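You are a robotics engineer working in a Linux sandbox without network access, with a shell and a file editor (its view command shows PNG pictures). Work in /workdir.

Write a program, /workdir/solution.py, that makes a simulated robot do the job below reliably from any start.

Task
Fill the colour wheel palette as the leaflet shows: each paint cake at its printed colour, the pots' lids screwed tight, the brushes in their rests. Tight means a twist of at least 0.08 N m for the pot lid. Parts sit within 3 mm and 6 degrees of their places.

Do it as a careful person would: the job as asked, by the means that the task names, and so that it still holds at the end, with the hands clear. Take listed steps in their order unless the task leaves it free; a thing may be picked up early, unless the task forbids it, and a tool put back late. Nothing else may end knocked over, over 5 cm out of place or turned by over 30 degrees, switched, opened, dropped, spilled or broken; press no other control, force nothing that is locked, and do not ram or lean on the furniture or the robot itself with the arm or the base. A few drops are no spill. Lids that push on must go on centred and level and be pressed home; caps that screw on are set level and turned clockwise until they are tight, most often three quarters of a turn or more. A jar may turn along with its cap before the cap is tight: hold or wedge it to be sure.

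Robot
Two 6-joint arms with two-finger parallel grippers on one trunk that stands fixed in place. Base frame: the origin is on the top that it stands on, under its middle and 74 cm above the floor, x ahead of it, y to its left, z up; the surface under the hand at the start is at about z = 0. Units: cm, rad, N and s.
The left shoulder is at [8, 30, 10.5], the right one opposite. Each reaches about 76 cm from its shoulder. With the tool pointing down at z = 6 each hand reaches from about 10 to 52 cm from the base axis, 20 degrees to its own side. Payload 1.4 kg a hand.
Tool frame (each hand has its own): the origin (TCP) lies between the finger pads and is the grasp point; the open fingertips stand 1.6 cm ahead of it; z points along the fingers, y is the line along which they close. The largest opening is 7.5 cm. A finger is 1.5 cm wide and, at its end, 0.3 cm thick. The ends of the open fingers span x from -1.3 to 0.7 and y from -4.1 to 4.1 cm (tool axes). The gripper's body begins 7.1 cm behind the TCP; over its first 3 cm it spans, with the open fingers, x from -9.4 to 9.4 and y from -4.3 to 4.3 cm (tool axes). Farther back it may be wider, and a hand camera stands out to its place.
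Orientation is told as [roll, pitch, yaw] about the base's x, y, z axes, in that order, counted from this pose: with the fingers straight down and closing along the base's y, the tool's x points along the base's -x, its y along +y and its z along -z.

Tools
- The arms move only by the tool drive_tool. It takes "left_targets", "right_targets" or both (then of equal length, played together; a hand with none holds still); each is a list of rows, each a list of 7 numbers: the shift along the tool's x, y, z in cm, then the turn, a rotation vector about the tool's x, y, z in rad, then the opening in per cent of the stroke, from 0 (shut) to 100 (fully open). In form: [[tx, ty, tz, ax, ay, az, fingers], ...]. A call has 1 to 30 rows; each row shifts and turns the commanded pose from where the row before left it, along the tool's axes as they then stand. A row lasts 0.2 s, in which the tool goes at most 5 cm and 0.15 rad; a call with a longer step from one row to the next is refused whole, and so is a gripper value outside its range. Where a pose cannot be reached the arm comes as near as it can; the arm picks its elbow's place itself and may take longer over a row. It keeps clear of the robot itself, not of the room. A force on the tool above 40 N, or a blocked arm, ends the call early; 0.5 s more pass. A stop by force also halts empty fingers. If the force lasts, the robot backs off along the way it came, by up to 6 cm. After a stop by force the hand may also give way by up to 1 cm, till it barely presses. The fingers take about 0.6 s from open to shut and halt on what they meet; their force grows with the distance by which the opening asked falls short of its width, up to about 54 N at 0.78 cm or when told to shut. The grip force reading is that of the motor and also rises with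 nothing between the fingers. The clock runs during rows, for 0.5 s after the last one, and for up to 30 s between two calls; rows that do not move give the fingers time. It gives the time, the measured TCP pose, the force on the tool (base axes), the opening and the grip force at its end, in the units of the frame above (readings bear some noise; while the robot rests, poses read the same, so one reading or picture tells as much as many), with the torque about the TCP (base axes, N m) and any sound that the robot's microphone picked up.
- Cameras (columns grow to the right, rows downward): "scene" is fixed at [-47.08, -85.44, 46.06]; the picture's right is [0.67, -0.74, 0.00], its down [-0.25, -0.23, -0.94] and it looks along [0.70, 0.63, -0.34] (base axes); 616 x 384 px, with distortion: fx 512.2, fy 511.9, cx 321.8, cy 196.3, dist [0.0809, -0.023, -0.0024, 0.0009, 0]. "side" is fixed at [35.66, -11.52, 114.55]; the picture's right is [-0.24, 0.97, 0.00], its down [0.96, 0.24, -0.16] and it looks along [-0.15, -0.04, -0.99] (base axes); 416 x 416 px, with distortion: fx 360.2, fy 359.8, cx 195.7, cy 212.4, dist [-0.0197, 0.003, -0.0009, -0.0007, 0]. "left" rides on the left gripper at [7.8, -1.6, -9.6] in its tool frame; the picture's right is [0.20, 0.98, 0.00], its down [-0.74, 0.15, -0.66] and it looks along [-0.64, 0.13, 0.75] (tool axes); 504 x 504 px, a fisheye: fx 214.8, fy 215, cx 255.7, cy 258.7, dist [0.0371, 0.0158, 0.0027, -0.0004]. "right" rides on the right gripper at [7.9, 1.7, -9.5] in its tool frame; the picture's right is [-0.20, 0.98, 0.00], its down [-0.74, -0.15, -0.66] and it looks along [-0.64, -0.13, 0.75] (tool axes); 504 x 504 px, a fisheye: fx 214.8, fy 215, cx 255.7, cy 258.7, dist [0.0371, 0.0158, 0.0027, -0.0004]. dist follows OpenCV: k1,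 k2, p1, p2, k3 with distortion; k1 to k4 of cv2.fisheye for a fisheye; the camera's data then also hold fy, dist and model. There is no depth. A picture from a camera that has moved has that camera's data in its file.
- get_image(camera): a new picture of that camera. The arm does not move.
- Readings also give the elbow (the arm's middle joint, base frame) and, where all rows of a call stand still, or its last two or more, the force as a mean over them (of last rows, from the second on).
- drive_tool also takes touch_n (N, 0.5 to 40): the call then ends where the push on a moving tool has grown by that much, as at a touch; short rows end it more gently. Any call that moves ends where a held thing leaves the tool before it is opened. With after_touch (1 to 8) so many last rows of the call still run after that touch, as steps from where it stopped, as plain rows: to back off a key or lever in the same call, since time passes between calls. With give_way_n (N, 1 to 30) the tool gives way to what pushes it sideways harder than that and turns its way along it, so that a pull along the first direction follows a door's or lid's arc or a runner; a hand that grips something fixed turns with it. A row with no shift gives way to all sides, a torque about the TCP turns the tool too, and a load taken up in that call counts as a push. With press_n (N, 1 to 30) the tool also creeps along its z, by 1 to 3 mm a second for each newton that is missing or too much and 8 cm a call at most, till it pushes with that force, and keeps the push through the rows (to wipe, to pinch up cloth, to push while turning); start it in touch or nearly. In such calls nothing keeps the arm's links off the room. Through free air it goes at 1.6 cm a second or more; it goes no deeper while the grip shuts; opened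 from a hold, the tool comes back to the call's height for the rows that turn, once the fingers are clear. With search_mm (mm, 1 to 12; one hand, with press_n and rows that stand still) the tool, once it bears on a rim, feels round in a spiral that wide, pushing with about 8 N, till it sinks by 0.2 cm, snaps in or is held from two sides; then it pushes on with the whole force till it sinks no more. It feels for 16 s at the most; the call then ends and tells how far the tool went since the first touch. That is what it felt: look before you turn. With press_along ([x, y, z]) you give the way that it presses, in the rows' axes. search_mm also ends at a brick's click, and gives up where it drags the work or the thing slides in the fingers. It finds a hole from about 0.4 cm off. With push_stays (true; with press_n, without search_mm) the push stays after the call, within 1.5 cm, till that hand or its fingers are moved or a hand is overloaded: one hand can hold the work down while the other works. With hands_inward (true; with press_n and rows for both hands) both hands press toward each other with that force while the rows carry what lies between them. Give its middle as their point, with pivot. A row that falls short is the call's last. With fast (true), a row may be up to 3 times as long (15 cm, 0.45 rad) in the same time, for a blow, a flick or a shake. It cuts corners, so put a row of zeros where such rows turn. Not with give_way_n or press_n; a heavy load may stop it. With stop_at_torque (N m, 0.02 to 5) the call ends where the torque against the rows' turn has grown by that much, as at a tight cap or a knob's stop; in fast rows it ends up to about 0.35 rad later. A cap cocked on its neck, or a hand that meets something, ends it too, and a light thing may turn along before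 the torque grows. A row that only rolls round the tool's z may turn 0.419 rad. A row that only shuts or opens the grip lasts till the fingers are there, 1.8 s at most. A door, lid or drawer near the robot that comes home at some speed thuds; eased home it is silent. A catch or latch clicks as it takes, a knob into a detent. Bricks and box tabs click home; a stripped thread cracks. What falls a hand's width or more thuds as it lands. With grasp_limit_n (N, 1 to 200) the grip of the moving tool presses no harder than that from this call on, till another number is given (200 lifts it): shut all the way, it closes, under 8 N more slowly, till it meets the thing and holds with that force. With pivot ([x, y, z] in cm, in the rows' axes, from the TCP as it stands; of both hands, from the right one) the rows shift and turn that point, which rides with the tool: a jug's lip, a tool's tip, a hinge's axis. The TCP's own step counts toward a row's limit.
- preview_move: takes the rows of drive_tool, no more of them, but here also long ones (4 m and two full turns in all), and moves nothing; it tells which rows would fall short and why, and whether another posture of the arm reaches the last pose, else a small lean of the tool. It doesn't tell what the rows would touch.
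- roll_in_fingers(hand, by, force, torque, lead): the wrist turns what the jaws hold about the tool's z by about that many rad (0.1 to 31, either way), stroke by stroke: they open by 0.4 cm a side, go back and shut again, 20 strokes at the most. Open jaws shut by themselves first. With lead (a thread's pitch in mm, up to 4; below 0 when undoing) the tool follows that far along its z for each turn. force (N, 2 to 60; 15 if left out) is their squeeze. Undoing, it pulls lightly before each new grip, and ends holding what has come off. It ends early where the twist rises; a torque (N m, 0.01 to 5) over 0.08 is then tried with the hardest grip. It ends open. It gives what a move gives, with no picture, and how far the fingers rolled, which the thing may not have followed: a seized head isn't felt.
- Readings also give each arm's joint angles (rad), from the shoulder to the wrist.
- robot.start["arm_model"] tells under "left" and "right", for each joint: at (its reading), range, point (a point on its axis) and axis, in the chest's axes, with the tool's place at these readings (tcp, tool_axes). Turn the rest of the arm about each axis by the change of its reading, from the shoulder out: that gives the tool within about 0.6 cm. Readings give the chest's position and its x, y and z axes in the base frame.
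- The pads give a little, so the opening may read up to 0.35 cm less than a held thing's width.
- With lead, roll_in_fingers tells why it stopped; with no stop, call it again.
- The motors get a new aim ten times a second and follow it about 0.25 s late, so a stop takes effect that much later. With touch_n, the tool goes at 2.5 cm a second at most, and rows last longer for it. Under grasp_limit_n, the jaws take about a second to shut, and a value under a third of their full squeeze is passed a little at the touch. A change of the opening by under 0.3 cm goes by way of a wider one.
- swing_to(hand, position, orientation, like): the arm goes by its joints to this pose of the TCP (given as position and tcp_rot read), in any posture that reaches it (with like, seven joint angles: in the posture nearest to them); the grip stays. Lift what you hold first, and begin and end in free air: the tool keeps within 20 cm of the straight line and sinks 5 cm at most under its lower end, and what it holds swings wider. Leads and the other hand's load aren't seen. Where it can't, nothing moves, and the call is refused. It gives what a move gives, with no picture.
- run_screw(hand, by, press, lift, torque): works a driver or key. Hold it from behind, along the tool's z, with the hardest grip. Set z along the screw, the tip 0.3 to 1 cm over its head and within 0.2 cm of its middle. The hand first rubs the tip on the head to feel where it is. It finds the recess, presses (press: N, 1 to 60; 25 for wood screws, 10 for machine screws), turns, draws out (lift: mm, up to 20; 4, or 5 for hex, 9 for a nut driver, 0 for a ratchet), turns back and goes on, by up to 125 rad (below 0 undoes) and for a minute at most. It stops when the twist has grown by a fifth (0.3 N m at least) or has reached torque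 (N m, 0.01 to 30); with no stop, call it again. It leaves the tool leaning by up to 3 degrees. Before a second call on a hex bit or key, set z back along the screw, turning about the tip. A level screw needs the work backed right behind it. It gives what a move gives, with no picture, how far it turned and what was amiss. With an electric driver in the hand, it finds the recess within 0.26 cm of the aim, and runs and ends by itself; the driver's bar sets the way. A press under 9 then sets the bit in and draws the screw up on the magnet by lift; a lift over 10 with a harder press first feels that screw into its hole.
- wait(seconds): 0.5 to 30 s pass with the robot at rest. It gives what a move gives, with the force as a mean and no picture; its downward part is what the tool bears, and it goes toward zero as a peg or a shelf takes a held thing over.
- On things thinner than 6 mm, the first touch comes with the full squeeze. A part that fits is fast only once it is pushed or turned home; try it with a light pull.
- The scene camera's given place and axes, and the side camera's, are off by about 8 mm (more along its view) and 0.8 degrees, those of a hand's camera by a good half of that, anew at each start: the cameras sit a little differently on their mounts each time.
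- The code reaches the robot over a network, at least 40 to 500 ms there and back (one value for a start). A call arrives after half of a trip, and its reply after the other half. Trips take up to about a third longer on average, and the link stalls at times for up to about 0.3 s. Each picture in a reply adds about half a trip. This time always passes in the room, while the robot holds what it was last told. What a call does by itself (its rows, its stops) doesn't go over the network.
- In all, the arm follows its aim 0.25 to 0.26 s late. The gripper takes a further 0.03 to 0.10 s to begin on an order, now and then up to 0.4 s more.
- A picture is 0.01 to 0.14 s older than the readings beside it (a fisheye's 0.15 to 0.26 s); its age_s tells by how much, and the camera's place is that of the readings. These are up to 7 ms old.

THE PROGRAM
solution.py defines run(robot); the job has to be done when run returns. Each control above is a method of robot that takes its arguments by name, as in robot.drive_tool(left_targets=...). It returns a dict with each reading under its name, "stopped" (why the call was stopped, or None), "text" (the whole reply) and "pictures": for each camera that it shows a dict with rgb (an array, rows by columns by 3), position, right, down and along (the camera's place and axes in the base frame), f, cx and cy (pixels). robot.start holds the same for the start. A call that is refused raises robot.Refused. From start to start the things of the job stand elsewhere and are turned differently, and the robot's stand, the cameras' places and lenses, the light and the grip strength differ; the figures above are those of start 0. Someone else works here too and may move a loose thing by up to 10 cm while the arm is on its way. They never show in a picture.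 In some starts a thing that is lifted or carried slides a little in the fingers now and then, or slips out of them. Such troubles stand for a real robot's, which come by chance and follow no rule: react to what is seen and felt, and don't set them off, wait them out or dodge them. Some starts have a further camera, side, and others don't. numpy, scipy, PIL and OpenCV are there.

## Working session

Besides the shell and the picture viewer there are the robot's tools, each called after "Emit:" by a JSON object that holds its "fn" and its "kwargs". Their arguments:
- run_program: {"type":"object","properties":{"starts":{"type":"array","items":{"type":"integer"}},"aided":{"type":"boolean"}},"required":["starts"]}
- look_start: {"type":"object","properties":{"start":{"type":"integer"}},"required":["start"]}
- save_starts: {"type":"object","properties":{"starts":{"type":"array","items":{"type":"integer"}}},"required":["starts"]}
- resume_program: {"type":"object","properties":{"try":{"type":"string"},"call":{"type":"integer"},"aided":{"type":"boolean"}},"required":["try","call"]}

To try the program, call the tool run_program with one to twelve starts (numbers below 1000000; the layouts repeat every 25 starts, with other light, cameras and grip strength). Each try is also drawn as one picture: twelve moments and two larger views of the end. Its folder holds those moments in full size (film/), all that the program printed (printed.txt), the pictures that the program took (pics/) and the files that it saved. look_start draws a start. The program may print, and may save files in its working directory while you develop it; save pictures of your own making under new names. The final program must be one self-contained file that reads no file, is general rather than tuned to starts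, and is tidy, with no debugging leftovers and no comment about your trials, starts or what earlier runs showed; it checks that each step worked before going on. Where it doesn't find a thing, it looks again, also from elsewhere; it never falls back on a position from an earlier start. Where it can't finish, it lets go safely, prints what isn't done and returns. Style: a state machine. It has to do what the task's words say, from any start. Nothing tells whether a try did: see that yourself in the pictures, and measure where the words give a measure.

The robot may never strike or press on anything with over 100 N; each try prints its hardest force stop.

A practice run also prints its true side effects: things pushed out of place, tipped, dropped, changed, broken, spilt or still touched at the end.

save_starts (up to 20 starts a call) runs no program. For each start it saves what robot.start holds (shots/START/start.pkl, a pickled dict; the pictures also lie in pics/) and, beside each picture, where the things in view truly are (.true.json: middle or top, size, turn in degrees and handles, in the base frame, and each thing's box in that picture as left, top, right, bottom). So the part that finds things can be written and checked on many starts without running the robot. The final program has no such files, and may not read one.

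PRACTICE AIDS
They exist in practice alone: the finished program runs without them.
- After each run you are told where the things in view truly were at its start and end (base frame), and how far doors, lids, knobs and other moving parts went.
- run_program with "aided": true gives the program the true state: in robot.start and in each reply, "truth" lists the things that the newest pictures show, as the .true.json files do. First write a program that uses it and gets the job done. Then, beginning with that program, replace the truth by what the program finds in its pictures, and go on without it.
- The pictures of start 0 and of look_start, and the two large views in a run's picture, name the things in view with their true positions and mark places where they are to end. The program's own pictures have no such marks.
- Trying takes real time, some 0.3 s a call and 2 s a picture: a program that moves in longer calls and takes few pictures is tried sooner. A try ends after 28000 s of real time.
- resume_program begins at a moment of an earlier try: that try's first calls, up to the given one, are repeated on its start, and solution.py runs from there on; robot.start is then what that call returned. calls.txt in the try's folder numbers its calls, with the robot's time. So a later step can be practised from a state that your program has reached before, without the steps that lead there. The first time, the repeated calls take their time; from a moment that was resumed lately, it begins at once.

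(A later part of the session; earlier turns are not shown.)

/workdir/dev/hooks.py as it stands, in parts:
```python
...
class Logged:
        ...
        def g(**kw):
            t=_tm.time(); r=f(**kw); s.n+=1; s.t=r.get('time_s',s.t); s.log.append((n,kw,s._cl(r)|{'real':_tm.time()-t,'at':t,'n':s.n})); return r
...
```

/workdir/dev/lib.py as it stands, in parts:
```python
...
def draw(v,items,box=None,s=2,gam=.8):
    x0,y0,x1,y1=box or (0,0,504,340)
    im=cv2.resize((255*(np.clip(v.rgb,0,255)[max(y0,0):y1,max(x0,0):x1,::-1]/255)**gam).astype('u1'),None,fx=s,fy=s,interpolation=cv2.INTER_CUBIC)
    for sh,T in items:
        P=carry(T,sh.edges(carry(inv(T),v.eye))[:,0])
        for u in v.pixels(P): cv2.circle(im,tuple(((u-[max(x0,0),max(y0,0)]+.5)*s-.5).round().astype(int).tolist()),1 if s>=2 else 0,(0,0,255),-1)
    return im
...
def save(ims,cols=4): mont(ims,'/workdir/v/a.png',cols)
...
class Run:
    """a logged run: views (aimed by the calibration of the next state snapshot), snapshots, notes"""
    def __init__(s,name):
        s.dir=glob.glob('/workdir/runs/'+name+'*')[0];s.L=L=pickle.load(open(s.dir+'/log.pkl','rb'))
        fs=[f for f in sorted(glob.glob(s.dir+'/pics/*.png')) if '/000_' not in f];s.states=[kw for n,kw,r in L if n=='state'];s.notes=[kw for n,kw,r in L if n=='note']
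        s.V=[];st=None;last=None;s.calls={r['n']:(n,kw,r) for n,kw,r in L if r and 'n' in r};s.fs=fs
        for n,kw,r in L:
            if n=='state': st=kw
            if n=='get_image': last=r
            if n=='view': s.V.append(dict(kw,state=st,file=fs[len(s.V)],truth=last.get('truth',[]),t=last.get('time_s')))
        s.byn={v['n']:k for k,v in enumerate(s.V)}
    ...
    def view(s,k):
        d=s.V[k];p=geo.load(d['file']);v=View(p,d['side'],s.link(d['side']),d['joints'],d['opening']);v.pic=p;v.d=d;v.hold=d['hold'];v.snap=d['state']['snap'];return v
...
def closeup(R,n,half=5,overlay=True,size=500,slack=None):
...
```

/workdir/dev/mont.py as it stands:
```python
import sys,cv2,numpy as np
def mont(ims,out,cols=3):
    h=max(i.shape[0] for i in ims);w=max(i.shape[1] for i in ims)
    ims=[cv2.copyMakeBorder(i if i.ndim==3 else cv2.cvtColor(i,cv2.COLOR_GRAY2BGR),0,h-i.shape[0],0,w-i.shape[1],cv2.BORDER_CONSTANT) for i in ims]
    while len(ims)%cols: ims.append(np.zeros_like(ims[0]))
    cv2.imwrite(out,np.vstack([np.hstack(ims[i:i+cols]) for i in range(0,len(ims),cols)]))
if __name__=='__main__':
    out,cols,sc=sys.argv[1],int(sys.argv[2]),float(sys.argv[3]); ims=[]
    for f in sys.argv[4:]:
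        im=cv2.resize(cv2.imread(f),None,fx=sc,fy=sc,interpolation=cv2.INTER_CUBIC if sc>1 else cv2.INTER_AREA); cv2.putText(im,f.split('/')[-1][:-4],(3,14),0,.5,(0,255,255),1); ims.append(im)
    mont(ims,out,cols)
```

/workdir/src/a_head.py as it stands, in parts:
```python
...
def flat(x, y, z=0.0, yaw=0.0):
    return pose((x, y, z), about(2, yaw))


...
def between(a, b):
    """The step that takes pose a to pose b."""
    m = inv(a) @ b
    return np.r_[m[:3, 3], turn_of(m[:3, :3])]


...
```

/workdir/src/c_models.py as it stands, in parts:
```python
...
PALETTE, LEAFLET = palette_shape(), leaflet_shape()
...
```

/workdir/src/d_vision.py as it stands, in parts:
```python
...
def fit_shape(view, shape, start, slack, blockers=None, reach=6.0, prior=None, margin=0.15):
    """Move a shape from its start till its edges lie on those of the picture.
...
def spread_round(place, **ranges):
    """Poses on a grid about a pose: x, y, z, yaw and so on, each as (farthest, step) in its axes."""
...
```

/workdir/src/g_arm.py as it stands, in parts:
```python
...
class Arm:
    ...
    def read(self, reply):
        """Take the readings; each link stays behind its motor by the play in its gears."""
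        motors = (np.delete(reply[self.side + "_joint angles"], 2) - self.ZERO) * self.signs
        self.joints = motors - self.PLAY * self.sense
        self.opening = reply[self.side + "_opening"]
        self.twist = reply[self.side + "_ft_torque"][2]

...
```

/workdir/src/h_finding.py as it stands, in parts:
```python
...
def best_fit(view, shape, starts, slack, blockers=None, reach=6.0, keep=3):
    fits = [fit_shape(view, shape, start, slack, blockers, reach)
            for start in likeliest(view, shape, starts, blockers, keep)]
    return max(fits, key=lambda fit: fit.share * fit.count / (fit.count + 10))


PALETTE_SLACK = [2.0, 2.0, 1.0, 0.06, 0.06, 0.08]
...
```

```bash
cd /workdir && cat src/g_arm.py src/j_scene.py src/k_plans.py
```

```text
# ------------------------------------------------------------------ moving an arm

class Arm:
    """Drives one arm by its joints, leading each by as much as its friction holds it back."""

    FRICTION = np.array([0.005, 0.0144, 0.014, 0.011, 0.012, 0.010])
    LEANING_FRICTION = np.array([0.0, 0.014, 0.0, 0.0, 0.0, 0.0])
    PLAY = np.array([0.0022, 0.0003, 0.0003, 0.0012, 0.0014, 0.0012])
    SCATTER = np.array([0.0016, 0.004, 0.003, 0.0024, 0.0026, 0.0022])
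    ZERO = np.array([0, 0, 0, 0, math.pi / 2, 0])
    TIPS = flat(0, 0, FINGER_END)

    def __init__(self, robot, side):
        self.robot, self.side = robot, side
        self.nominal, self.linkage = Linkage(side), Linkage(side)
        self.signs = np.where([1, 0, 0, 0, 1, 1], SIDES[side], 1)
        self.fingers = 100.0
        self.kind = self.hold = self.width = None
        self.sense, self.lessons = np.zeros(6), np.zeros((2, 6))
        self.leads = np.array([-self.FRICTION, self.FRICTION])
        self.read(robot.start)
        self.aim, self.adrift = self.joints, True

    def read(self, reply):
        """Take the readings; each link stays behind its motor by the play in its gears."""
        motors = (np.delete(reply[self.side + "_joint angles"], 2) - self.ZERO) * self.signs
        self.joints = motors - self.PLAY * self.sense
        self.opening = reply[self.side + "_opening"]
        self.twist = reply[self.side + "_ft_torque"][2]

    @property
    def tool(self):
        return self.linkage.tool(self.joints)

    def body(self):
        load = None if self.kind is None else carry(self.hold, self.kind.hull)
        return Body(self.linkage, max(self.opening, self.fingers * FULL_OPENING / 100), load)

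    def look(self):
        picture = self.robot.get_image(camera=self.side)["pictures"][self.side]
        return View(picture, self.side, self.linkage, self.joints, self.opening)

    def rows_to(self, aim, pace, ramp=1):
        """Rows that take the command along the joints' straight way to a new aim, easing in and out."""
        poses = self.nominal.tool(np.linspace(self.aim, aim, 9))
        steps = np.array([between(a, b) for a, b in zip(poses, poses[1:])])
        length = 8 * max(norm(steps[:, :3]).max() / pace, norm(steps[:, 3:]).max() / 0.14)
        speeds = np.ones(1) / ramp
        while speeds.sum() < length:
            count = np.arange(1, len(speeds) + 2)
            speeds = np.minimum(np.minimum(count, count[::-1]) / ramp, 1)
        shares = np.r_[0, speeds.cumsum() / speeds.sum()]
        poses = self.nominal.tool(self.aim + np.outer(shares, aim - self.aim))
        self.aim = aim
        return [[*map(float, between(a, b)), self.fingers] for a, b in zip(poses, poses[1:])]

    def still(self, count=1):
        return [[0.0] * 6 + [self.fingers]] * count

    def drive(self, rows, **options):
        for first in range(0, len(rows), 30):
            reply = self.robot.drive_tool(**{self.side + "_targets": rows[first:first + 30]}, **options)
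            self.read(reply)
            if reply["stopped"] or "out of reach" in reply["text"]:
                self.aim, self.adrift = self.joints, True
                raise Setback("the %s arm fell short: %s" % (self.side, reply["stopped"] or "out of reach"))

    def anchor(self):
        """Rows are steps from the last command; after a stop, set that command anew where the arm stands."""
        tool = self.nominal.tool(self.joints)
        try:
            reply = self.robot.swing_to(
                hand=self.side, position=tool[:3, 3].tolist(),
                orientation=Rotation.from_matrix(tool[:3, :3] @ TOOL_DOWN).as_euler("xyz").tolist(),
                like=np.insert(self.joints * self.signs + self.ZERO, 2, 0.0).tolist())
        except self.robot.Refused:
            return
        self.aim, self.adrift = self.joints, bool(reply["stopped"])
        self.read(reply)

    def can_follow(self, route):
        """Ask whether the robot would let the arm go a way; a posture that it would not is barred."""
        path = np.concatenate([steps_between(a, b) for a, b in zip([self.aim] + route, route)])
        path = path[np.linspace(0, len(path) - 1, min(len(path), 31)).round().astype(int)]
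        poses = self.nominal.tool(path)
        rows = [[*map(float, between(a, b)), self.fingers] for a, b in zip(poses, poses[1:])]
        short = re.search(r"fall short: rows? (\d+)", self.robot.preview_move(**{self.side + "_targets": rows})["text"])
        if short:
            self.linkage.barred.append(path[min(int(short[1]), len(rows))])
        return not short

    def rows_through(self, path, pace, ramp=1):
        """Rows through a list of joint angles. A joint that is not to move rests on half its lead."""
        here, rows = self.joints, []
        for there in path:
            moving = abs(there - here) > 0.0007
            self.sense = np.where(moving, np.sign(there - here), self.sense)
            friction = (self.leads[1] - self.leads[0]) / 2 + self.LEANING_FRICTION * np.sin(there)
            lead = self.leads.mean(0) + self.sense * np.where(moving, 1.0, 0.5) * friction
            if ramp == 1 and abs(here + lead - self.aim).max() > 0.012 and abs(there - here).max() > 0.015:
                rows += self.rows_to(here + lead, 4.5)
            rows += self.rows_to(np.clip(there + lead, self.nominal.low, self.nominal.high), pace, ramp)
            here = there
        return rows

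    def creep(self, path, pace=1.2, learn=True):
        """Follow a short path slowly, and learn from where it ends how much lead the joints need."""
        last = ([self.joints] + path)[-2]
        self.drive(self.rows_through(path, pace) + self.still())
        taught = np.array([self.sense < 0, self.sense > 0]) & (abs(path[-1] - last) > 0.0007) & learn
        self.lessons += taught
        self.leads += taught * np.clip(path[-1] - self.joints, -0.012, 0.012) / np.minimum(self.lessons + 1, 4)

    def trim(self, goal, point, twist):
        """Correct a point's pose with those few joints that promise the smallest miss."""
        def miss(joints):
            now = self.linkage.tool(joints) @ point
            return np.r_[goal[:3, 3] - now[:3, 3], turn_of(goal[:3, :3] @ now[:3, :3].T)] * (1, 1, 0.4, 0.8, 0.8, twist)

        error = miss(self.joints)
        slopes = np.array([error - miss(self.joints + 0.001 * axis) for axis in np.eye(6)]) / 0.001
        least, best = error @ error, None
        for chosen in map(list, itertools.chain(*[itertools.combinations(range(6), n) for n in (1, 2, 3, 4)])):
            steps = np.zeros(6)
            steps[chosen] = np.linalg.lstsq(slopes[chosen].T, error, rcond=0.01)[0]
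            jump = np.maximum(2 * self.PLAY - abs(steps), 0) * (steps * self.sense < 0)
            scatter = np.hypot(self.SCATTER * np.minimum(0.6 + abs(steps) / 0.015, 1), jump) * norm(slopes)
            expected = np.square(error - steps @ slopes).sum() + 0.7 * np.square(scatter[chosen]).sum()
            if expected < least and self.linkage.room(self.joints + steps) > 0.025:
                least, best = expected, steps
        return norm(error), best

    def settle(self, goal, point, within, twist=0.3, tries=3):
        """Bring a point that rides on the tool to a pose."""
        for _ in range(tries):
            error, steps = self.trim(goal, point, twist)
            if error < within or steps is None:
                break
            self.creep([self.joints + steps])

    def line(self, start, shift):
        """Joint angles along a straight shift of the tool."""
        count = math.ceil(norm(shift) / 1.5)
        path = [moved_joints(self.linkage, start, shift * k / count) for k in range(1, count + 1)]
        return [joints for joints in path if np.isfinite(joints).all()] or [start]

    def rise(self, height):
        """Lift the hand straight up; it goes on after a stop, as this is the way out of trouble."""
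        top = self.tool[2, 3] + height
        for _ in range(3):
            try:
                return self.creep(self.line(self.joints, (top - self.tool[2, 3]) * UP), 1.6, False)
            except Setback:
                continue

    def travel(self, goal, solids):
        """Go to a posture; an empty hand also stays above whatever may lie about unseen."""
        if self.adrift:
            self.anchor()
        wider = Solids(solids.items + [LOW_THINGS] * (self.kind is None))
        for _ in range(8):
            if self.linkage.room(goal) < 0:
                break
            route = find_route(self.body(), self.joints, goal, wider, solids)
            if self.can_follow(route):
                self.lessons = np.minimum(self.lessons, 2)
                return self.drive(self.rows_through(route, 4.6, 3) + self.still(3))
        raise Setback("the place is out of reach")

    def open_to(self, opening):
        self.fingers = float(np.clip(100 * opening / FULL_OPENING, 0, 100))

    def shut(self, force):
        self.fingers = 0.0
        self.drive(self.still(2), grasp_limit_n=force)

    def holds(self):
        return self.kind is not None and abs(self.opening - self.width + 0.15) < 0.5


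def outlooks(side, count=7000):
    """A wide choice of tool poses from which a hand's camera looks down on the table."""
    draw = np.random.default_rng(SIDES[side] + 1).uniform
    swing, radius = draw(-2.4, 2.4, count), draw(12, 56, count)
    rotation = (about(2, swing) @ about(1, math.pi - draw(-0.4, 0.8, count))
                @ about(0, draw(-0.35, 0.35, count)) @ about(2, draw(-1.8, 1.8, count)))
    position = np.c_[radius * np.cos(swing), radius * np.sin(swing), draw(8.5, 20, count)]
    linkage = Linkage(side)
    joints = solve_joints(pose(position, rotation))
    downward = (rotation @ linkage.lens[:3, 2])[:, 2] < -0.3
    return joints[downward & (linkage.room(joints) > 0.08)]


def sharpness(linkage, joints, points):
    """For each posture and point: the cm of table per pixel with which the camera would see it."""
    tools = linkage.tool(joints)
    local = carry(inv(tools), points)
    shown = in_frame(linkage.mount, local) & past_hand(linkage.mount[:3, 3], local, FULL_OPENING, 0.8)
    return np.where(shown, grain((tools @ linkage.mount)[:, None, :3, 3], points), np.inf)


# ------------------------------------------------------------------ what is known of the table

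class Scene:
    """The palette, the leaflet and the parts, where they were last seen."""

    def __init__(self):
        self.palette = self.leaflet = self.stand = None
        self.parts, self.spots, self.cleared = kit(), [], []

    def furniture(self):
        items = list(FIXTURES)
        if self.palette is not None:
            items += PALETTE.solids_at(self.palette)
            if self.leaflet is None:
                for aside in (-14.0, 14.0):
                    items += LEAFLET.solids_at(behind_palette(self.palette) @ flat(aside, 1.0))
            else:
                items += LEAFLET.solids_at(self.leaflet)
            items.append((self.wall() @ flat(0, 10.0), 150.0, 10.0, 0.0, 0.0, 150.0))
        return items

    def wall(self):
        return behind_palette(self.palette) @ flat(0, 22.0) if self.leaflet is None else self.leaflet @ flat(0, 20.0)

    def seated(self, without=None, palette=None):
        palette = self.palette if palette is None else palette
        return [item for part in self.parts if part.seated and part is not without
                for item in part.kind.shape.solids_at(palette @ part.seat)]

    def things(self, without=None):
        items = [] if self.stand is None else BRUSH_STAND.solids_at(self.stand)
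        return items + self.seated(without) + [item for s in self.spots if s is not without for item in s.solids()]

    def observe(self, view, arms=()):
        """Bring the list of loose parts up to date with a picture."""
        fixed = self.furniture() + self.seated() + list(arms)
        found = detect(view, Solids(fixed))
        for old in list(self.spots):
            near = [new for new in found if Solids(old.solids()).gap(new.middle[None])[0] < 0.4]
            same = [new for new in near if new.kind is old.kind and norm(new.colour - old.colour) < 0.6]
            top = old.place[:3, 3] + old.kind.height * UP + np.r_[np.eye(3), -np.eye(3)] * (1.5, 1.5, 0)
            others = Solids(fixed + [item for s in self.spots if s is not old for item in s.solids()])
            if old.fallen:
                found = [new for new in found if new not in near]
            elif same:
                old.merge(same[0])
                found.remove(same[0])
            elif view.shows(top, 0.4).all() and not others.hide(view.eye, top, 0.5).any():
                old.trust -= np.interp(grain(view.eye, old.middle), (0.1, 0.17), (1.3, 0.0))
            elif near:
                old.trust -= 0.5
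        self.spots = [spot for spot in self.spots if spot.trust > 0] + found
        for a, b in itertools.combinations([s.place for s in self.spots if s.kind is BRUSH and not s.fallen], 2):
            if abs(norm(a[:3, 3] - b[:3, 3]) - STAND_SPACING) < 0.8:
                self.stand = flat(*(a + b)[:2, 3] / 2, 0.0, yaw_of(a))

    def whereabouts(self):
        """Which spot each loose part most likely is."""
        parts = [part for part in self.parts if not part.seated]
        costs = np.array([[spot.unlike(part.name) - 0.3 * spot.trust - 0.01 * k if spot.kind is part.kind else 9.0
                           for k, spot in enumerate(self.spots)] for part in parts]).reshape(len(parts), len(self.spots))
        pairs = zip(*linear_sum_assignment(np.minimum(costs, 3.0)))
        return {parts[i]: self.spots[j] for i, j in pairs if costs[i, j] < 3.0}

    def table_points(self, step=4.0):
        """Points of the table at which a part may lie."""
        points = np.stack(np.meshgrid(np.arange(-24, 86, step), np.arange(-100, 60, step), [1.0]), -1).reshape(-1, 3)
        reach = np.minimum(*[norm(points - Linkage(side).foot[:3, 3]) for side in SIDES])
        before_wall = carry(inv(self.wall()), points)[:, 1] < 0
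        return points[(reach < 78) & before_wall & (Solids(self.furniture()).gap(points) > 0.6)]


# ------------------------------------------------------------------ choosing how to take and put a part

PITCHES = np.radians((0, 10, 20, 30, 38, 45, 50, -10, -20, -30))
PICK_ROOM, PUT_ROOM = 1.3, 0.7


def hover_for_pick(kind):
    return max(kind.height, 0.5) - kind.tips + 2.0


def hover_for_put(kind):
    return kind.rim + 1.0


def posture_costs(linkage, tools, hover, opening, solids):
    """How awkward each tool pose is: it has to be in reach and clear, also when raised to hover."""
    joints = np.array([linkage.joints(shifted(tools, rise * UP)) for rise in (0.3, hover)])
    room = linkage.room(joints).min(0)
    costs, able = np.full(room.shape, np.inf), room > 0.07
    body = Body(linkage, opening)
    gaps = body.gaps(joints[:, able], solids).min(0)
    gaps = np.where(body.radii > 1.3, gaps / 2 - 0.05, gaps)
    awkward = np.log1p(np.exp((0.7 - gaps) / 0.25).sum(-1) / 4) + 0.06 / room[able]
    awkward += 1.5 * np.maximum(1.15 - joints[0, able, 2], 0)
    costs[able] = np.where(gaps.min(-1) > 0.15, awkward + np.square(joints[0, able]) @ (0, 0, 0, 0, 0.6, 0.06), np.inf)
    return costs


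class Hand:
    """The ways in which one arm can hold a kind of part, among the given obstacles."""

    def __init__(self, arm, kind, solids):
        self.arm, self.kind, self.solids = arm, kind, solids
        ways = list(itertools.product(PITCHES, kind.ways))
        self.grips = np.array([kind.grip(*way) for way in ways])
        self.pitches, self.ways = np.array(ways).T
        self.widths = np.where(abs(np.sin(self.ways)) > 0.5, 2 * kind.hull[:, 0].max(), kind.width)

    def holding(self, move):
        """Keep to the one way in which the part now sits in the fingers."""
        self.grips = shifted(inv(self.arm.hold), 0.2 * UP)[None]
        self.pitches, self.ways, self.widths = np.zeros(1), np.array([move.way]), np.array([move.width])
        return self

    def costs(self, place, hover, room):
        """For each grip and each turn of the part, what it costs to hold it at a place."""
        tools = place @ self.kind.turns @ self.grips[:, None]
        costs = np.zeros(tools.shape[:2])
        for width in set(self.widths):
            rows = self.widths == width
            costs[rows] = posture_costs(self.arm.linkage, tools[rows], hover, width + room, self.solids)
        return costs + (1.2 * self.pitches ** 2 + 0.3 * (self.widths - self.kind.width))[:, None]

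    def pick_costs(self, place):
        return self.costs(place, hover_for_pick(self.kind), PICK_ROOM)

    def put_costs(self, place):
        return self.costs(place, hover_for_put(self.kind), PUT_ROOM)

    def seat_costs(self, palette, part):
        """As put_costs, but the camera has to see the palette, and a lid has to turn on from there."""
        place = palette @ part.seat
        costs = self.put_costs(place) + 2.0 * self.pitches[:, None] ** 2
        cameras = place @ self.kind.turns @ self.grips[:, None] @ self.arm.linkage.mount
        points = carry(inv(cameras), carry(palette, PALETTE.lines[::20, 0]))
        seen = ((unit(points)[..., 2] > 0.5) & (unit(points)[..., 1] < 0.3)).mean(-1)
        costs += 0.25 / (seen + 0.01)
        if self.kind is LID:
            costs = np.mean([np.roll(costs, k, 1) for k in range(7)], 0) + 8 * self.pitches[:, None] ** 2
        return costs


class Move:
    """One arm takes a part from a place and puts it at another; both are turned to suit the grip."""

    def __init__(self, hand, source, pick_costs, goal, put_costs, final):
        totals = pick_costs.min(1) + put_costs.min(1)
        k = totals.argmin()
        self.arm, self.grip, self.width, self.way = hand.arm, hand.grips[k], hand.widths[k], hand.ways[k]
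        self.source = source @ hand.kind.turns[pick_costs[k].argmin()]
        self.turn = hand.kind.turns[put_costs[k].argmin()]
        self.goal, self.final, self.cost = goal @ self.turn, final, totals[k]


def free_places(scene, spot, near, count):
    """Places on the table, well clear of everything, where a part may be set down for a while."""
    known = [s.middle for s in scene.spots] + [Linkage(side).foot[:3, 3] for side in SIDES]
    known += list(carry(scene.palette, outline(*BOARD_HALF, 0.1, 8.0)[0])) + scene.cleared
    hull = cv2.convexHull(np.array(known, np.float32)[:, :2].copy())
    points = np.array([p for p in scene.table_points(2.0) if cv2.pointPolygonTest(hull, tuple(p[:2]), False) > 0])
    yaws = np.radians((0, 45, 90, 135) if spot.kind is BRUSH else (0,))
    places = np.concatenate([pose(points * (1, 1, 0) + spot.kind.floor * UP, about(2, yaw_of(spot.place) + yaw))
                             for yaw in yaws])
    gaps = Solids(scene.furniture() + scene.things(spot)).gap(carry(places, spot.kind.hull)).min(1)
    liking = np.minimum(gaps, 3.5) - 0.08 * np.mean([norm(places[:, :3, 3] - point) for point in near], 0)
    chosen = []
    for k in np.argsort(-liking):
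        if gaps[k] > 1.8 and all(norm((places[k] - other)[:3] * (3, 3, 0, 1)).sum() > 4.5 for other in chosen):
            chosen.append(places[k])
            if len(chosen) == count:
                break
    return chosen


def plan_move(scene, hands, part, spot, working):
    """The next move for a part: straight to its place, or first to where it is better taken from."""
    picks = [hand.pick_costs(spot.place) + 0.15 * (hand.arm is not working) for hand in hands]
    seats = [hand.seat_costs(scene.palette, part) for hand in hands]
    seat = scene.palette @ part.seat
    moves = [Move(hand, spot.place, pick, seat, put, True) for hand, pick, put in zip(hands, picks, seats)]
    bounds = min(pick.min() for pick in picks) + min(put.min() for put in seats) + 3.5
    if min(move.cost for move in moves) > bounds:
        takers = [hand.arm.linkage.base[:3, 3] for hand, costs in zip(hands * 2, picks + seats) if costs.min() < np.inf]
        for place in free_places(scene, spot, takers + [spot.middle], 16):
            onward = min(Move(hand, place, hand.pick_costs(place), seat, put, True).cost
                         for hand, put in zip(hands, seats) if put.min() < np.inf)
            for hand, pick in zip(hands, picks):
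                if pick.min() < np.inf and onward < np.inf:
                    moves.append(Move(hand, spot.place, pick, place, hand.put_costs(place), False))
                    moves[-1].cost += onward + 0.5
    return min(moves, key=lambda move: move.cost)
```

```bash
cd /workdir && grep -h verdict runs/016_start10[034]/trace.txt | sed 's/  */ /g' | cut -c1-150 | head -90
```

```text
137 307 verdict pink 0.78 47 [ 0.03 0.08 -0.04 -0. 0.01 -0. ] 0.97 [-0.24 0.04 0.09 0. 0.06 0. ]
209 402 verdict red 0.82 49 [-0.18 -0. 0.02 0. -0. -0. ] 0.82 [-0.18 -0. 0.02 0. -0. -0. ]
229 427 verdict orange 0.77 46 [-0.14 0.05 0.03 -0. -0. -0. ] 1.0 [ 0.11 0.01 0.14 -0.06 -0.36 -0.01]
250 451 verdict orange 0.73 44 [-0.2 0.02 0. -0. -0. -0. ] 0.88 [-0.29 0.03 0.09 0.02 0.06 -0. ]
274 485 verdict yellow 0.73 44 [-0.01 0.01 -0.07 -0. 0.01 -0. ] 0.96 [-0.23 -0.04 0.03 -0.01 0.06 0. ]
297 519 verdict green 0.78 47 [-0.18 0.02 0.01 0. -0. -0. ] 0.95 [ 0.01 -0.02 0.18 -0.06 -0.37 0.02]
318 545 verdict green 0.8 48 [-0.21 0.01 -0. -0. -0. -0. ] 0.8 [-0.21 0.01 -0. -0. -0. -0. ]
334 569 verdict teal 0.75 45 [-0.13 -0.02 0.03 -0. -0. -0. ] 1.0 [-0.04 -0.02 0.2 -0.05 -0.3 0.01]
363 602 verdict teal 0.68 41 [-0.12 -0.03 -0.04 0. 0. -0. ] 0.9 [-0.18 0. 0.01 0.01 0.04 -0. ]
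391 635 verdict blue 0.68 41 [-0.1 0.01 0.04 -0. -0. -0. ] 0.97 [-0.01 0.08 0.22 -0. -0.3 -0.02]
414 662 verdict blue 0.62 37 [-0.1 -0.02 -0.05 0. 0. -0. ] 0.88 [-0.25 0.06 0.1 -0.03 -0.37 -0.05]
438 689 verdict blue 0.63 38 [-0.04 -0.02 -0.05 0. 0. -0. ] 0.88 [-0.26 0.03 0.06 0.01 0.05 -0. ]
456 714 verdict purple 0.75 45 [-0.13 -0. 0.01 -0. -0. -0. ] 0.92 [-0.21 -0.02 0.09 0.02 0.05 0. ]
479 743 verdict grey 0.78 47 [-0.15 0.01 0.02 -0. -0. -0. ] 0.92 [-0.26 0.03 0.27 -0.01 -0.18 -0. ]
541 824 verdict grey 0.7 42 [-0.23 0.04 0.03 -0. -0. -0. ] 0.92 [-0.45 0.08 0.25 0.02 0.09 -0.01]
567 855 verdict grey 0.7 42 [ 0. -0.14 -0.04 -0. 0. 0. ] 0.93 [-0.31 -0.04 0.2 -0.06 -0.18 -0.01]
596 890 verdict grey 0.73 44 [-0.08 0.09 0.01 0. -0. -0. ] 0.89 [-0.15 0.04 0.43 -0.15 -0.23 0. ]
660 985 verdict brown 0.83 50 [-0.14 -0.02 -0.02 0. 0. -0. ] 0.83 [-0.14 -0.02 -0.02 0. 0. -0. ]
682 1013 verdict black 0.83 50 [-0.1 0.06 -0.03 -0. -0. -0. ] 0.83 [-0.1 0.06 -0.03 -0. -0. -0. ]
708 1043 verdict white 0.75 45 [-0.02 0. -0.02 0. 0. -0. ] 0.9 [-0.12 0.07 0.21 -0.05 -0.38 -0.01]
730 1069 verdict white 0.73 44 [ 0.02 0.03 -0.04 0. 0.01 -0. ] 0.85 [-0.22 0.07 0.1 0.02 0.05 -0. ]
776 1130 verdict dish 0.94 130 [-0.03 -0.01 -0.02 -0. 0. 0. ] 0.94 [-0.03 -0.01 -0.02 -0. 0. 0. ]
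797 1162 verdict sponge 1.0 78 [ 0. -0. 0.02 0. -0.01 0.01] 1.0 [ 0. -0. 0.02 0. -0.01 0.01]
818 1189 verdict brush 0.77 70 [ 0.04 -0. -0.03 -0. 0. 0.01] 0.86 [-0.14 0.07 -0.69 0. 0.13 0.03]
843 1226 verdict brush 0.84 66 [-0.1 -0.07 -0.03 -0. 0. 0.01] 0.84 [-0.1 -0.07 -0.03 -0. 0. 0.01]
864 1256 verdict pot 0.87 144 [-0.05 -0.01 0.02 -0. 0. -0. ] 0.87 [-0.05 -0.01 0.02 -0. 0. -0. ]
911 1353 verdict lid 0.85 70 [-0.04 0.06 -0.07 -0. -0. 0. ] 0.85 [-0.04 0.06 -0.07 -0. -0. 0. ]
933 1380 verdict pot 0.83 139 [-0. 0.03 0.01 -0. 0. 0.01] 0.83 [-0. 0.03 0.01 -0. 0. 0.01]
981 1480 verdict lid 0.86 70 [-0.11 -0.01 -0.01 -0. -0. 0. ] 0.86 [-0.11 -0.01 -0.01 -0. -0. 0. ]
140 327 verdict pink 0.78 47 [ 0.07 -0.04 -0.03 -0. 0.01 -0. ] 0.88 [-0.14 -0.06 0.07 -0. 0.04 0. ]
160 356 verdict red 0.77 57 [-0.12 -0. 0.01 -0. -0. -0. ] 1.0 [ 0.03 -0. 0.31 -0.02 -0.28 -0.02]
184 387 verdict red 0.72 43 [-0.15 0.02 -0.03 0. -0. -0. ] 0.85 [-0.28 0.08 0.06 0.05 0.02 0. ]
201 413 verdict orange 0.87 52 [-0.21 -0.02 0.03 -0. -0. -0. ] 0.87 [-0.21 -0.02 0.03 -0. -0. -0. ]
223 444 verdict yellow 0.65 39 [-0.05 -0.04 -0.04 0. 0. -0. ] 0.95 [-0.16 0.03 0.06 -0.06 -0.37 -0.01]
242 471 verdict yellow 0.72 43 [-0.15 0.04 -0.02 0. -0. -0. ] 0.9 [-0.35 0.03 0.08 -0.06 -0.35 0.04]
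271 511 verdict yellow 0.67 40 [-0.06 -0.02 -0.04 0. 0. -0. ] 0.91 [-0.24 0.04 0.05 0.05 0.03 0. ]
304 559 verdict green 0.78 47 [-0.17 0. 0.01 0. -0. -0. ] 0.93 [-0. -0.04 0.18 -0.07 -0.36 0.04]
332 596 verdict green 0.73 44 [-0.03 -0.01 -0.06 0. 0.01 -0. ] 0.86 [-0.21 0.04 0.03 0.02 0.04 0. ]
352 628 verdict teal 0.8 48 [-0.19 0.03 0.02 0. -0. -0. ] 0.8 [-0.19 0.03 0.02 0. -0. -0. ]
369 655 verdict blue 0.72 43 [-0.09 0.05 0.03 -0. -0. -0. ] 0.98 [ 0.13 0.04 0.16 -0.05 -0.36 -0. ]
392 686 verdict blue 0.78 47 [ 0.04 -0.03 -0.04 0. 0.01 -0. ] 0.88 [-0.18 0. 0.05 0. 0.05 -0.01]
410 714 verdict purple 0.68 41 [-0.15 0.06 0.04 -0. -0. -0. ] 0.93 [ 0.01 -0. 0.33 -0.09 -0.24 0.01]
431 743 verdict purple 0.87 52 [ 0.01 -0.08 -0.04 0. 0.01 -0. ] 0.87 [ 0.01 -0.08 -0.04 0. 0.01 -0. ]
455 777 verdict grey 0.83 55 [-0.14 0.03 0.05 -0. -0. -0. ] 0.83 [-0.14 0.03 0.05 -0. -0. -0. ]
478 808 verdict brown 0.8 48 [-0.11 0.04 0.02 -0. -0. -0. ] 0.8 [-0.11 0.04 0.02 -0. -0. -0. ]
496 836 verdict black 0.75 45 [-0.17 0.02 -0.02 -0. -0. -0. ] 0.9 [-0.19 -0.09 0.01 -0.17 -0.1 0.02]
593 967 verdict black 0.73 44 [-0.1 -0.03 -0.05 0. 0. -0. ] 0.93 [-0.07 -0.02 0.2 -0.05 -0.34 -0.01]
631 1026 verdict black 0.87 52 [-0.12 0.04 -0. -0. -0. -0. ] 0.87 [-0.12 0.04 -0. -0. -0. -0. ]
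654 1058 verdict white 0.8 48 [-0.12 -0.03 0.04 0. -0. -0. ] 0.8 [-0.12 -0.03 0.04 0. -0. -0. ]
673 1087 verdict dish 0.91 125 [-0.06 0.01 -0.03 -0. -0. 0. ] 0.91 [-0.06 0.01 -0.03 -0. -0. 0. ]
695 1120 verdict sponge 0.99 77 [ 0.02 0.01 0.02 -0. -0.01 -0.01] 0.99 [ 0.02 0.01 0.02 -0. -0.01 -0.01]
719 1153 verdict brush 0.87 68 [ 0.13 -0.07 -0.02 -0. -0. 0.01] 0.87 [ 0.13 -0.07 -0.02 -0. -0. 0.01]
740 1187 verdict brush 0.74 73 [-0.14 -0.03 -0.03 -0. -0. 0. ] 0.79 [-0.49 0.03 -0.5 0. 0.07 0.02]
785 1260 verdict pot 0.88 145 [-0.03 -0.03 0.01 -0. -0. 0.01] 0.88 [-0.03 -0.03 0.01 -0. -0. 0.01]
819 1317 verdict pot 0.89 149 [ 0.02 0.01 0.01 -0. -0. -0.01] 0.89 [ 0.02 0.01 0.01 -0. -0. -0.01]
868 1427 verdict lid 0.9 74 [-0.06 0.07 -0.04 -0. -0. 0. ] 0.9 [-0.06 0.07 -0.04 -0. -0. 0. ]
934 1557 verdict lid 0.94 74 [-0.1 0.07 -0.08 -0. -0. 0. ] 0.94 [-0.1 0.07 -0.08 -0. -0. 0. ]
116 265 verdict pink 0.77 46 [ 0.06 0. -0.04 -0. 0.01 -0. ] 0.89 [-0.16 -0.04 0.05 -0.01 0.05 0. ]
142 302 verdict red 0.78 47 [-0.14 0.02 0.01 0. -0. -0. ] 1.0 [ 0.07 -0.01 0.1 -0.06 -0.33 0.02]
171 336 verdict red 0.83 50 [-0.1 -0.02 -0.01 -0. -0. -0. ] 0.83 [-0.1 -0.02 -0.01 -0. -0. -0. ]
202 373 verdict orange 0.8 48 [-0.17 -0.01 0. -0. -0. -0. ] 0.8 [-0.17 -0.01 0. -0. -0. -0. ]
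223 402 verdict yellow 0.65 39 [-0.15 0.06 -0.02 -0. -0. -0. ] 0.97 [-0.13 0.05 0.04 -0.03 -0.36 -0.01]
247 430 verdict yellow 0.72 43 [-0.12 -0.04 -0.01 0. -0. -0. ] 0.95 [-0.18 -0.04 0.02 -0.07 -0.37 0.04]
267 454 verdict yellow 0.65 39 [-0.04 0.04 -0.02 0. 0. -0. ] 0.95 [-0.22 0.08 0.08 -0.05 -0.34 0.02]
289 483 verdict yellow 0.63 38 [-0.04 0.01 -0.04 0. 0. -0. ] 0.88 [-0.13 0.06 0. -0.04 -0.41 -0.01]
327 539 verdict yellow 0.8 48 [-0.1 0. 0.02 -0. -0. -0. ] 0.8 [-0.1 0. 0.02 -0. -0. -0. ]
350 573 verdict green 0.8 48 [-0.06 0.05 0. 0. 0. -0. ] 0.8 [-0.06 0.05 0. 0. 0. -0. ]
373 607 verdict teal 0.73 44 [-0.19 0.01 0. -0. -0. -0. ] 1.0 [ 0.06 -0.06 0.1 -0.08 -0.36 -0.02]
399 644 verdict teal 0.78 47 [ 0.04 0.07 -0.05 -0. 0.01 -0. ] 0.9 [ 0.18 0.06 -0.17 -0.01 0.02 -0. ]
427 677 verdict blue 0.78 47 [-0.13 -0.03 0.01 0. -0. -0. ] 0.97 [ 0. 0.02 0.15 0.11 -0.33 0. ]
476 742 verdict blue 0.8 48 [-0.21 -0.05 0.01 0. -0. -0. ] 0.8 [-0.21 -0.05 0.01 0. -0. -0. ]
492 765 verdict purple 0.8 48 [ 0.03 0.09 -0.05 -0. 0.01 -0. ] 0.8 [ 0.03 0.09 -0.05 -0. 0.01 -0. ]
509 790 verdict grey 0.86 50 [-0.05 -0.03 -0.02 0. -0. -0. ] 0.86 [-0.05 -0.03 -0.02 0. -0. -0. ]
546 842 verdict brown 0.78 47 [-0.19 0.07 0. -0. -0. -0. ] 0.88 [-0.2 0.1 0.03 0.04 0.06 0. ]
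603 927 verdict black 0.7 42 [-0.14 0.03 -0.02 -0. 0. -0. ] 0.95 [-0.01 -0.01 0.1 -0.04 -0.31 -0.01]
633 961 verdict black 0.68 41 [-0.14 0.01 -0.07 -0. -0. -0. ] 0.87 [-0.14 0.01 -0.05 0.01 0.05 -0. ]
663 998 verdict white 0.65 39 [-0. 0.06 -0.03 -0. 0. -0. ] 0.82 [-0.57 0.1 0.38 0.04 0.06 0. ]
694 1034 verdict white 0.65 39 [-0.06 -0.11 0.02 0. -0. -0. ] 0.9 [-0.15 0. 0.11 0.08 -0.01 -0. ]
752 1123 verdict dish 0.86 119 [-0.03 -0.02 -0.04 -0. 0. 0. ] 0.86 [-0.03 -0.02 -0.04 -0. 0. 0. ]
797 1179 verdict sponge 0.93 71 [ 0.02 -0.02 -0.01 0. -0.01 -0.01] 0.93 [ 0.02 -0.02 -0.01 0. -0.01 -0.01]
821 1211 verdict brush 0.69 63 [ 0.03 -0.07 0. 0. -0. 0. ] 0.87 [-0.54 0.02 -0.77 0. 0.14 0.02]
862 1266 verdict pot 0.84 140 [-0.05 -0.03 0.03 -0. 0. -0. ] 0.84 [-0.05 -0.03 0.03 -0. 0. -0. ]
884 1295 verdict pot 0.87 144 [ 0. 0.02 0.02 0. 0. -0. ] 0.87 [ 0. 0.02 0.02 0. 0. -0. ]
938 1404 verdict lid 0.83 68 [-0.04 0.04 -0.08 -0. -0. 0. ] 0.83 [-0.04 0.04 -0.08 -0. -0. 0. ]
988 1499 verdict lid 0.79 65 [ 0.06 0.04 -0.08 -0. 0. 0. ] 0.91 [ 0.01 0.01 -0.12 -0.03 0.02 -0.01]
```

```bash
cd /workdir/dev && cat > t1.py <<'E'
from lib import *
R=Run('016_start100');ims=[]
for n in (229,297,334,391):
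    ims.append(closeup(R,n,3.2,False,400))
for n in (229,297,334,391):
    ims.append(closeup(R,n,3.2,True,400))
save(ims,4)
E
python t1.py
```

```text
(no output)
```

View /workdir/v/a.png

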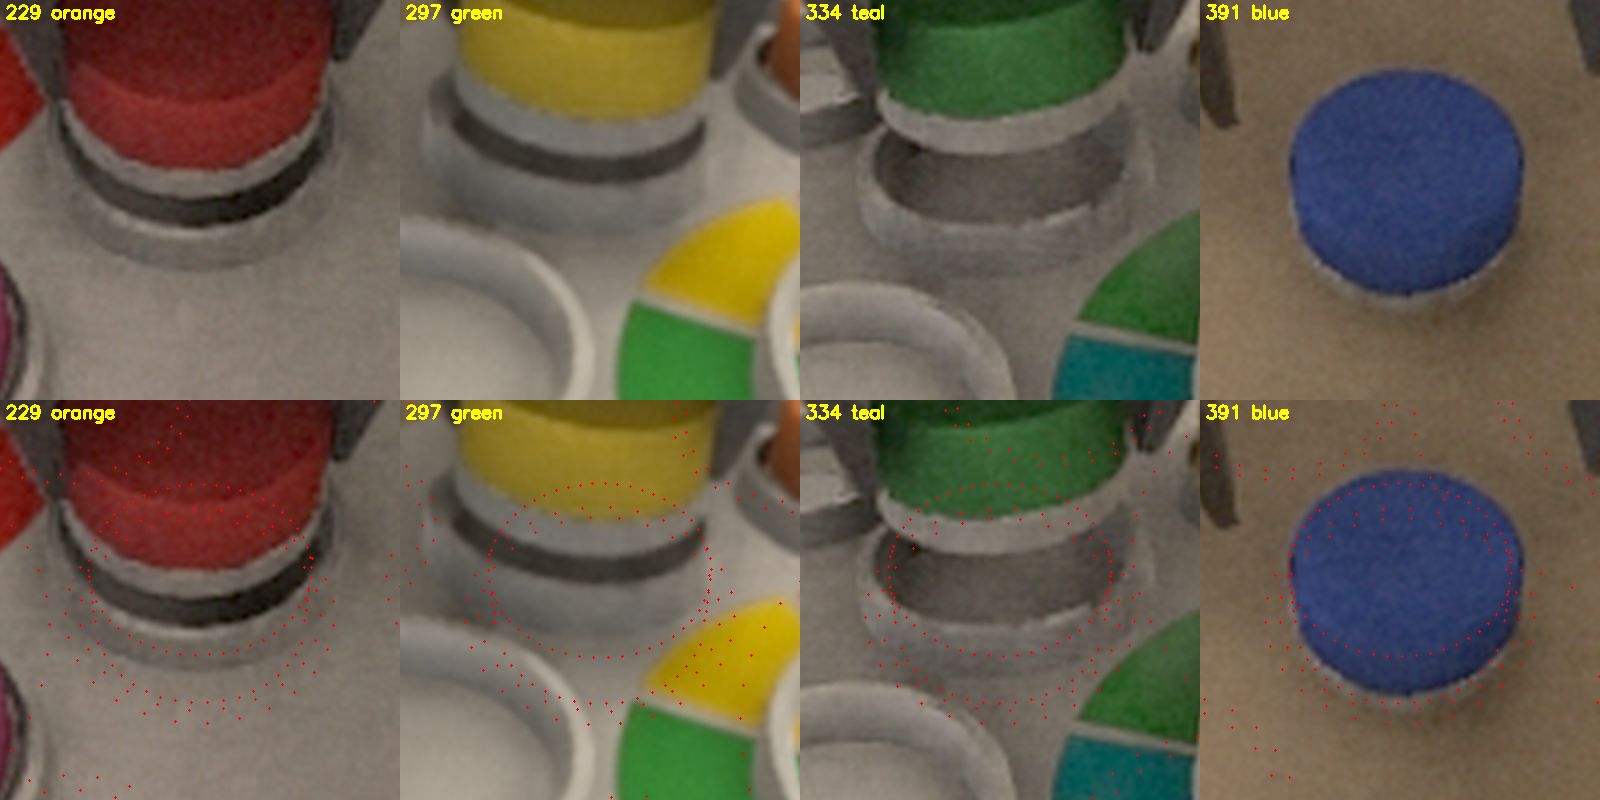

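```bash
cd /workdir/runs/016_start100 && ls; ls pics | grep png | wc -l; ls pics | grep png | tr '\n' ' ' | cut -c1-3500; head -c 600 calls.txt; du -sh . ..; df -h /workdir | tail -1
```

```text
calls.txt
film
film.png
log.pkl
pics
printed.txt
solution.py
trace.txt
220
000_left.png 000_right.png 000_scene.png 000_side.png 005_right.png 008_right.png 012_right.png 015_right.png 019_right.png 024_right.png 034_left.png 037_left.png 041_left.png 044_left.png 048_left.png 052_left.png 056_left.png 060_left.png 064_left.png 071_right.png 075_right.png 078_right.png 082_right.png 086_right.png 090_right.png 094_right.png 097_right.png 1000_right.png 1004_right.png 101_right.png 1040_right.png 1043_right.png 1046_right.png 1049_right.png 105_right.png 108_right.png 112_right.png 115_right.png 121_left.png 125_left.png 128_left.png 132_left.png 135_left.png 139_left.png 142_left.png 146_left.png 149_left.png 157_left.png 162_left.png 166_left.png 173_right.png 181_right.png 184_right.png 190_right.png 195_right.png 202_right.png 205_right.png 211_right.png 214_right.png 221_right.png 227_right.png 234_right.png 239_right.png 243_right.png 246_right.png 253_right.png 258_right.png 260_right.png 264_right.png 268_right.png 275_right.png 278_right.png 282_right.png 286_right.png 292_left.png 298_left.png 303_left.png 307_left.png 311_left.png 317_right.png 323_right.png 329_right.png 332_right.png 336_right.png 340_right.png 346_right.png 349_right.png 354_right.png 358_right.png 361_right.png 367_right.png 370_right.png 375_right.png 379_right.png 385_right.png 388_right.png 393_right.png 398_right.png 400_right.png 405_right.png 408_right.png 415_right.png 417_right.png 421_right.png 425_right.png 429_right.png 434_right.png 438_right.png 445_right.png 448_right.png 453_right.png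 457_right.png 462_right.png 468_right.png 471_right.png 476_right.png 478_right.png 482_right.png 485_right.png 492_right.png 497_right.png 501_right.png 504_right.png 510_right.png 512_right.png 514_right.png 518_right.png 520_right.png 525_right.png 529_right.png 535_right.png 538_right.png 541_right.png 547_right.png 549_right.png 555_right.png 561_right.png 567_right.png 573_right.png 579_right.png 584_right.png 589_right.png 593_right.png 599_right.png 602_right.png 608_right.png 611_right.png 615_right.png 619_right.png 626_right.png 629_right.png 635_right.png 638_right.png 641_right.png 645_right.png 649_right.png 657_right.png 665_right.png 673_right.png 680_right.png 687_right.png 694_right.png 699_right.png 703_right.png 707_right.png 711_right.png 714_right.png 722_right.png 727_right.png 729_right.png 734_right.png 737_right.png 744_right.png 748_right.png 753_right.png 756_right.png 760_right.png 764_right.png 773_right.png 776_right.png 778_right.png 783_right.png 786_right.png 793_right.png 798_right.png 801_right.png 807_right.png 815_right.png 820_right.png 826_right.png 830_right.png 833_right.png 842_right.png 846_right.png 851_right.png 854_right.png 863_right.png 869_right.png 873_right.png 876_right.png 880_right.png 887_right.png 890_right.png 894_right.png 898_right.png 901_right.png 908_right.png 913_right.png 915_right.png 920_right.png 923_right.png 929_right.png 933_right.png 968_right.png 971_right.png 978_right.png 982_right.png 985_right.png 990_right.png 994_right.png 
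1 0.8 s swing_to
2 0.9 s preview_move
3 5.2 s drive_tool
4 5.3 s get_image
5 6.0 s preview_move
6 8.2 s drive_tool
7 8.3 s get_image
8 8.6 s preview_move
9 13.2 s drive_tool
10 13.3 s get_image
11 13.7 s preview_move
12 16.1 s drive_tool
13 16.2 s get_image
14 16.7 s preview_move
15 19.7 s drive_tool
16 19.8 s get_image
17 20.3 s preview_move
18 26.9 s drive_tool
19 28.8 s drive_tool
20 28.9 s get_image
21 32.0 s preview_move
22 38.6 s drive_tool
23 39.4 s drive_tool
24 40.3 s swing_to
25 40.4 s preview_move
26 44.0 s drive_tool
27 44.1 s get_image
28 44.3 s preview_move
29 46.9 s drive_tool
394M	.
1.6G	..
/dev/vda        252G  3.6G   78G   5% /
```

```bash
cd /workdir/dev && python - <<'E'
s=open('lib.py').read()
s=s.replace("fs=[f for f in sorted(glob.glob(s.dir+'/pics/*.png')) if '/000_' not in f];s.states","fs=[f for f in sorted(glob.glob(s.dir+'/pics/*.png'),key=lambda f:int(f.split('/')[-1].split('_')[0])) if '/000_' not in f];s.states")
open('lib.py','w').write(s)
E
python t1.py
```

```text
(no output)
```

View /workdir/v/a.png

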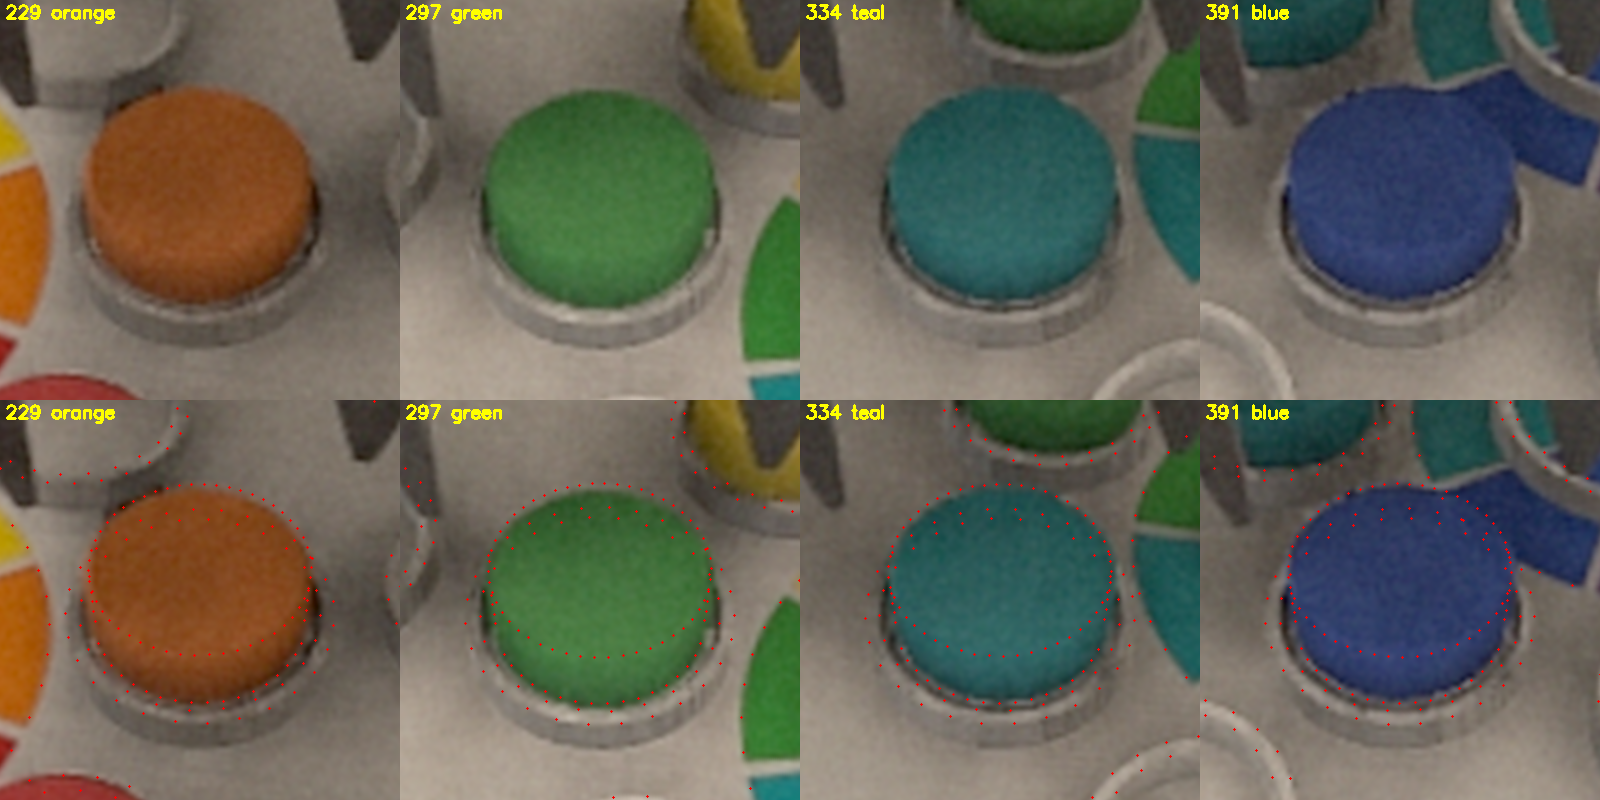

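```bash
cd /workdir/dev && cat > t2.py <<'E'
from lib import *
R=Run('016_start106');ims=[]
P=flat(31.7,-24.6,0,math.radians(-91))
for k in (2,3,7,8,9,10):
    v=R.view(k);f=fit_shape(v,PALETTE,R.states[-1]['snap']['palette'],PALETTE_SLACK,None,6.)
    starts=spread_round(P,x=(4.8,0.3),y=(4.8,0.3),yaw=(0.09,0.03));g=best_fit(v,PALETTE,starts,PALETTE_SLACK,None,9.)
    print(k,v.side,f.share,f.count,g.share,g.count,between(P,g.place))
    ims.append(draw(v,[(PALETTE,g.place)] if k%2 else [],s=1,box=(0,0,504,400),gam=1))
save(ims,3)
E
python t2.py
```

```text
2 right 0.7722772277227723 858 0.7722772277227723 858 [-0.151 -0.494 -0.022 -0.    -0.002  0.005]
3 right 0.8154205607476636 698 0.8165887850467289 699 [-0.106 -0.512  0.018 -0.003  0.001  0.004]
7 left 0.18244013683010263 160 0.5795180722891566 481 [ 1.804  0.372  1.075  0.103 -0.015 -0.026]
8 left 0.14348981399468555 162 0.2092414995640802 240 [ 3.778 -0.588  1.118  0.06   0.068 -0.041]
9 left 0.17636526410026857 197 0.2200557103064067 237 [ 4.886 -0.183  0.467 -0.021 -0.051 -0.052]
10 left 0.15566625155666253 125 0.2784992784992785 193 [ 2.792 -1.617  1.97  -0.016  0.006 -0.082]
```

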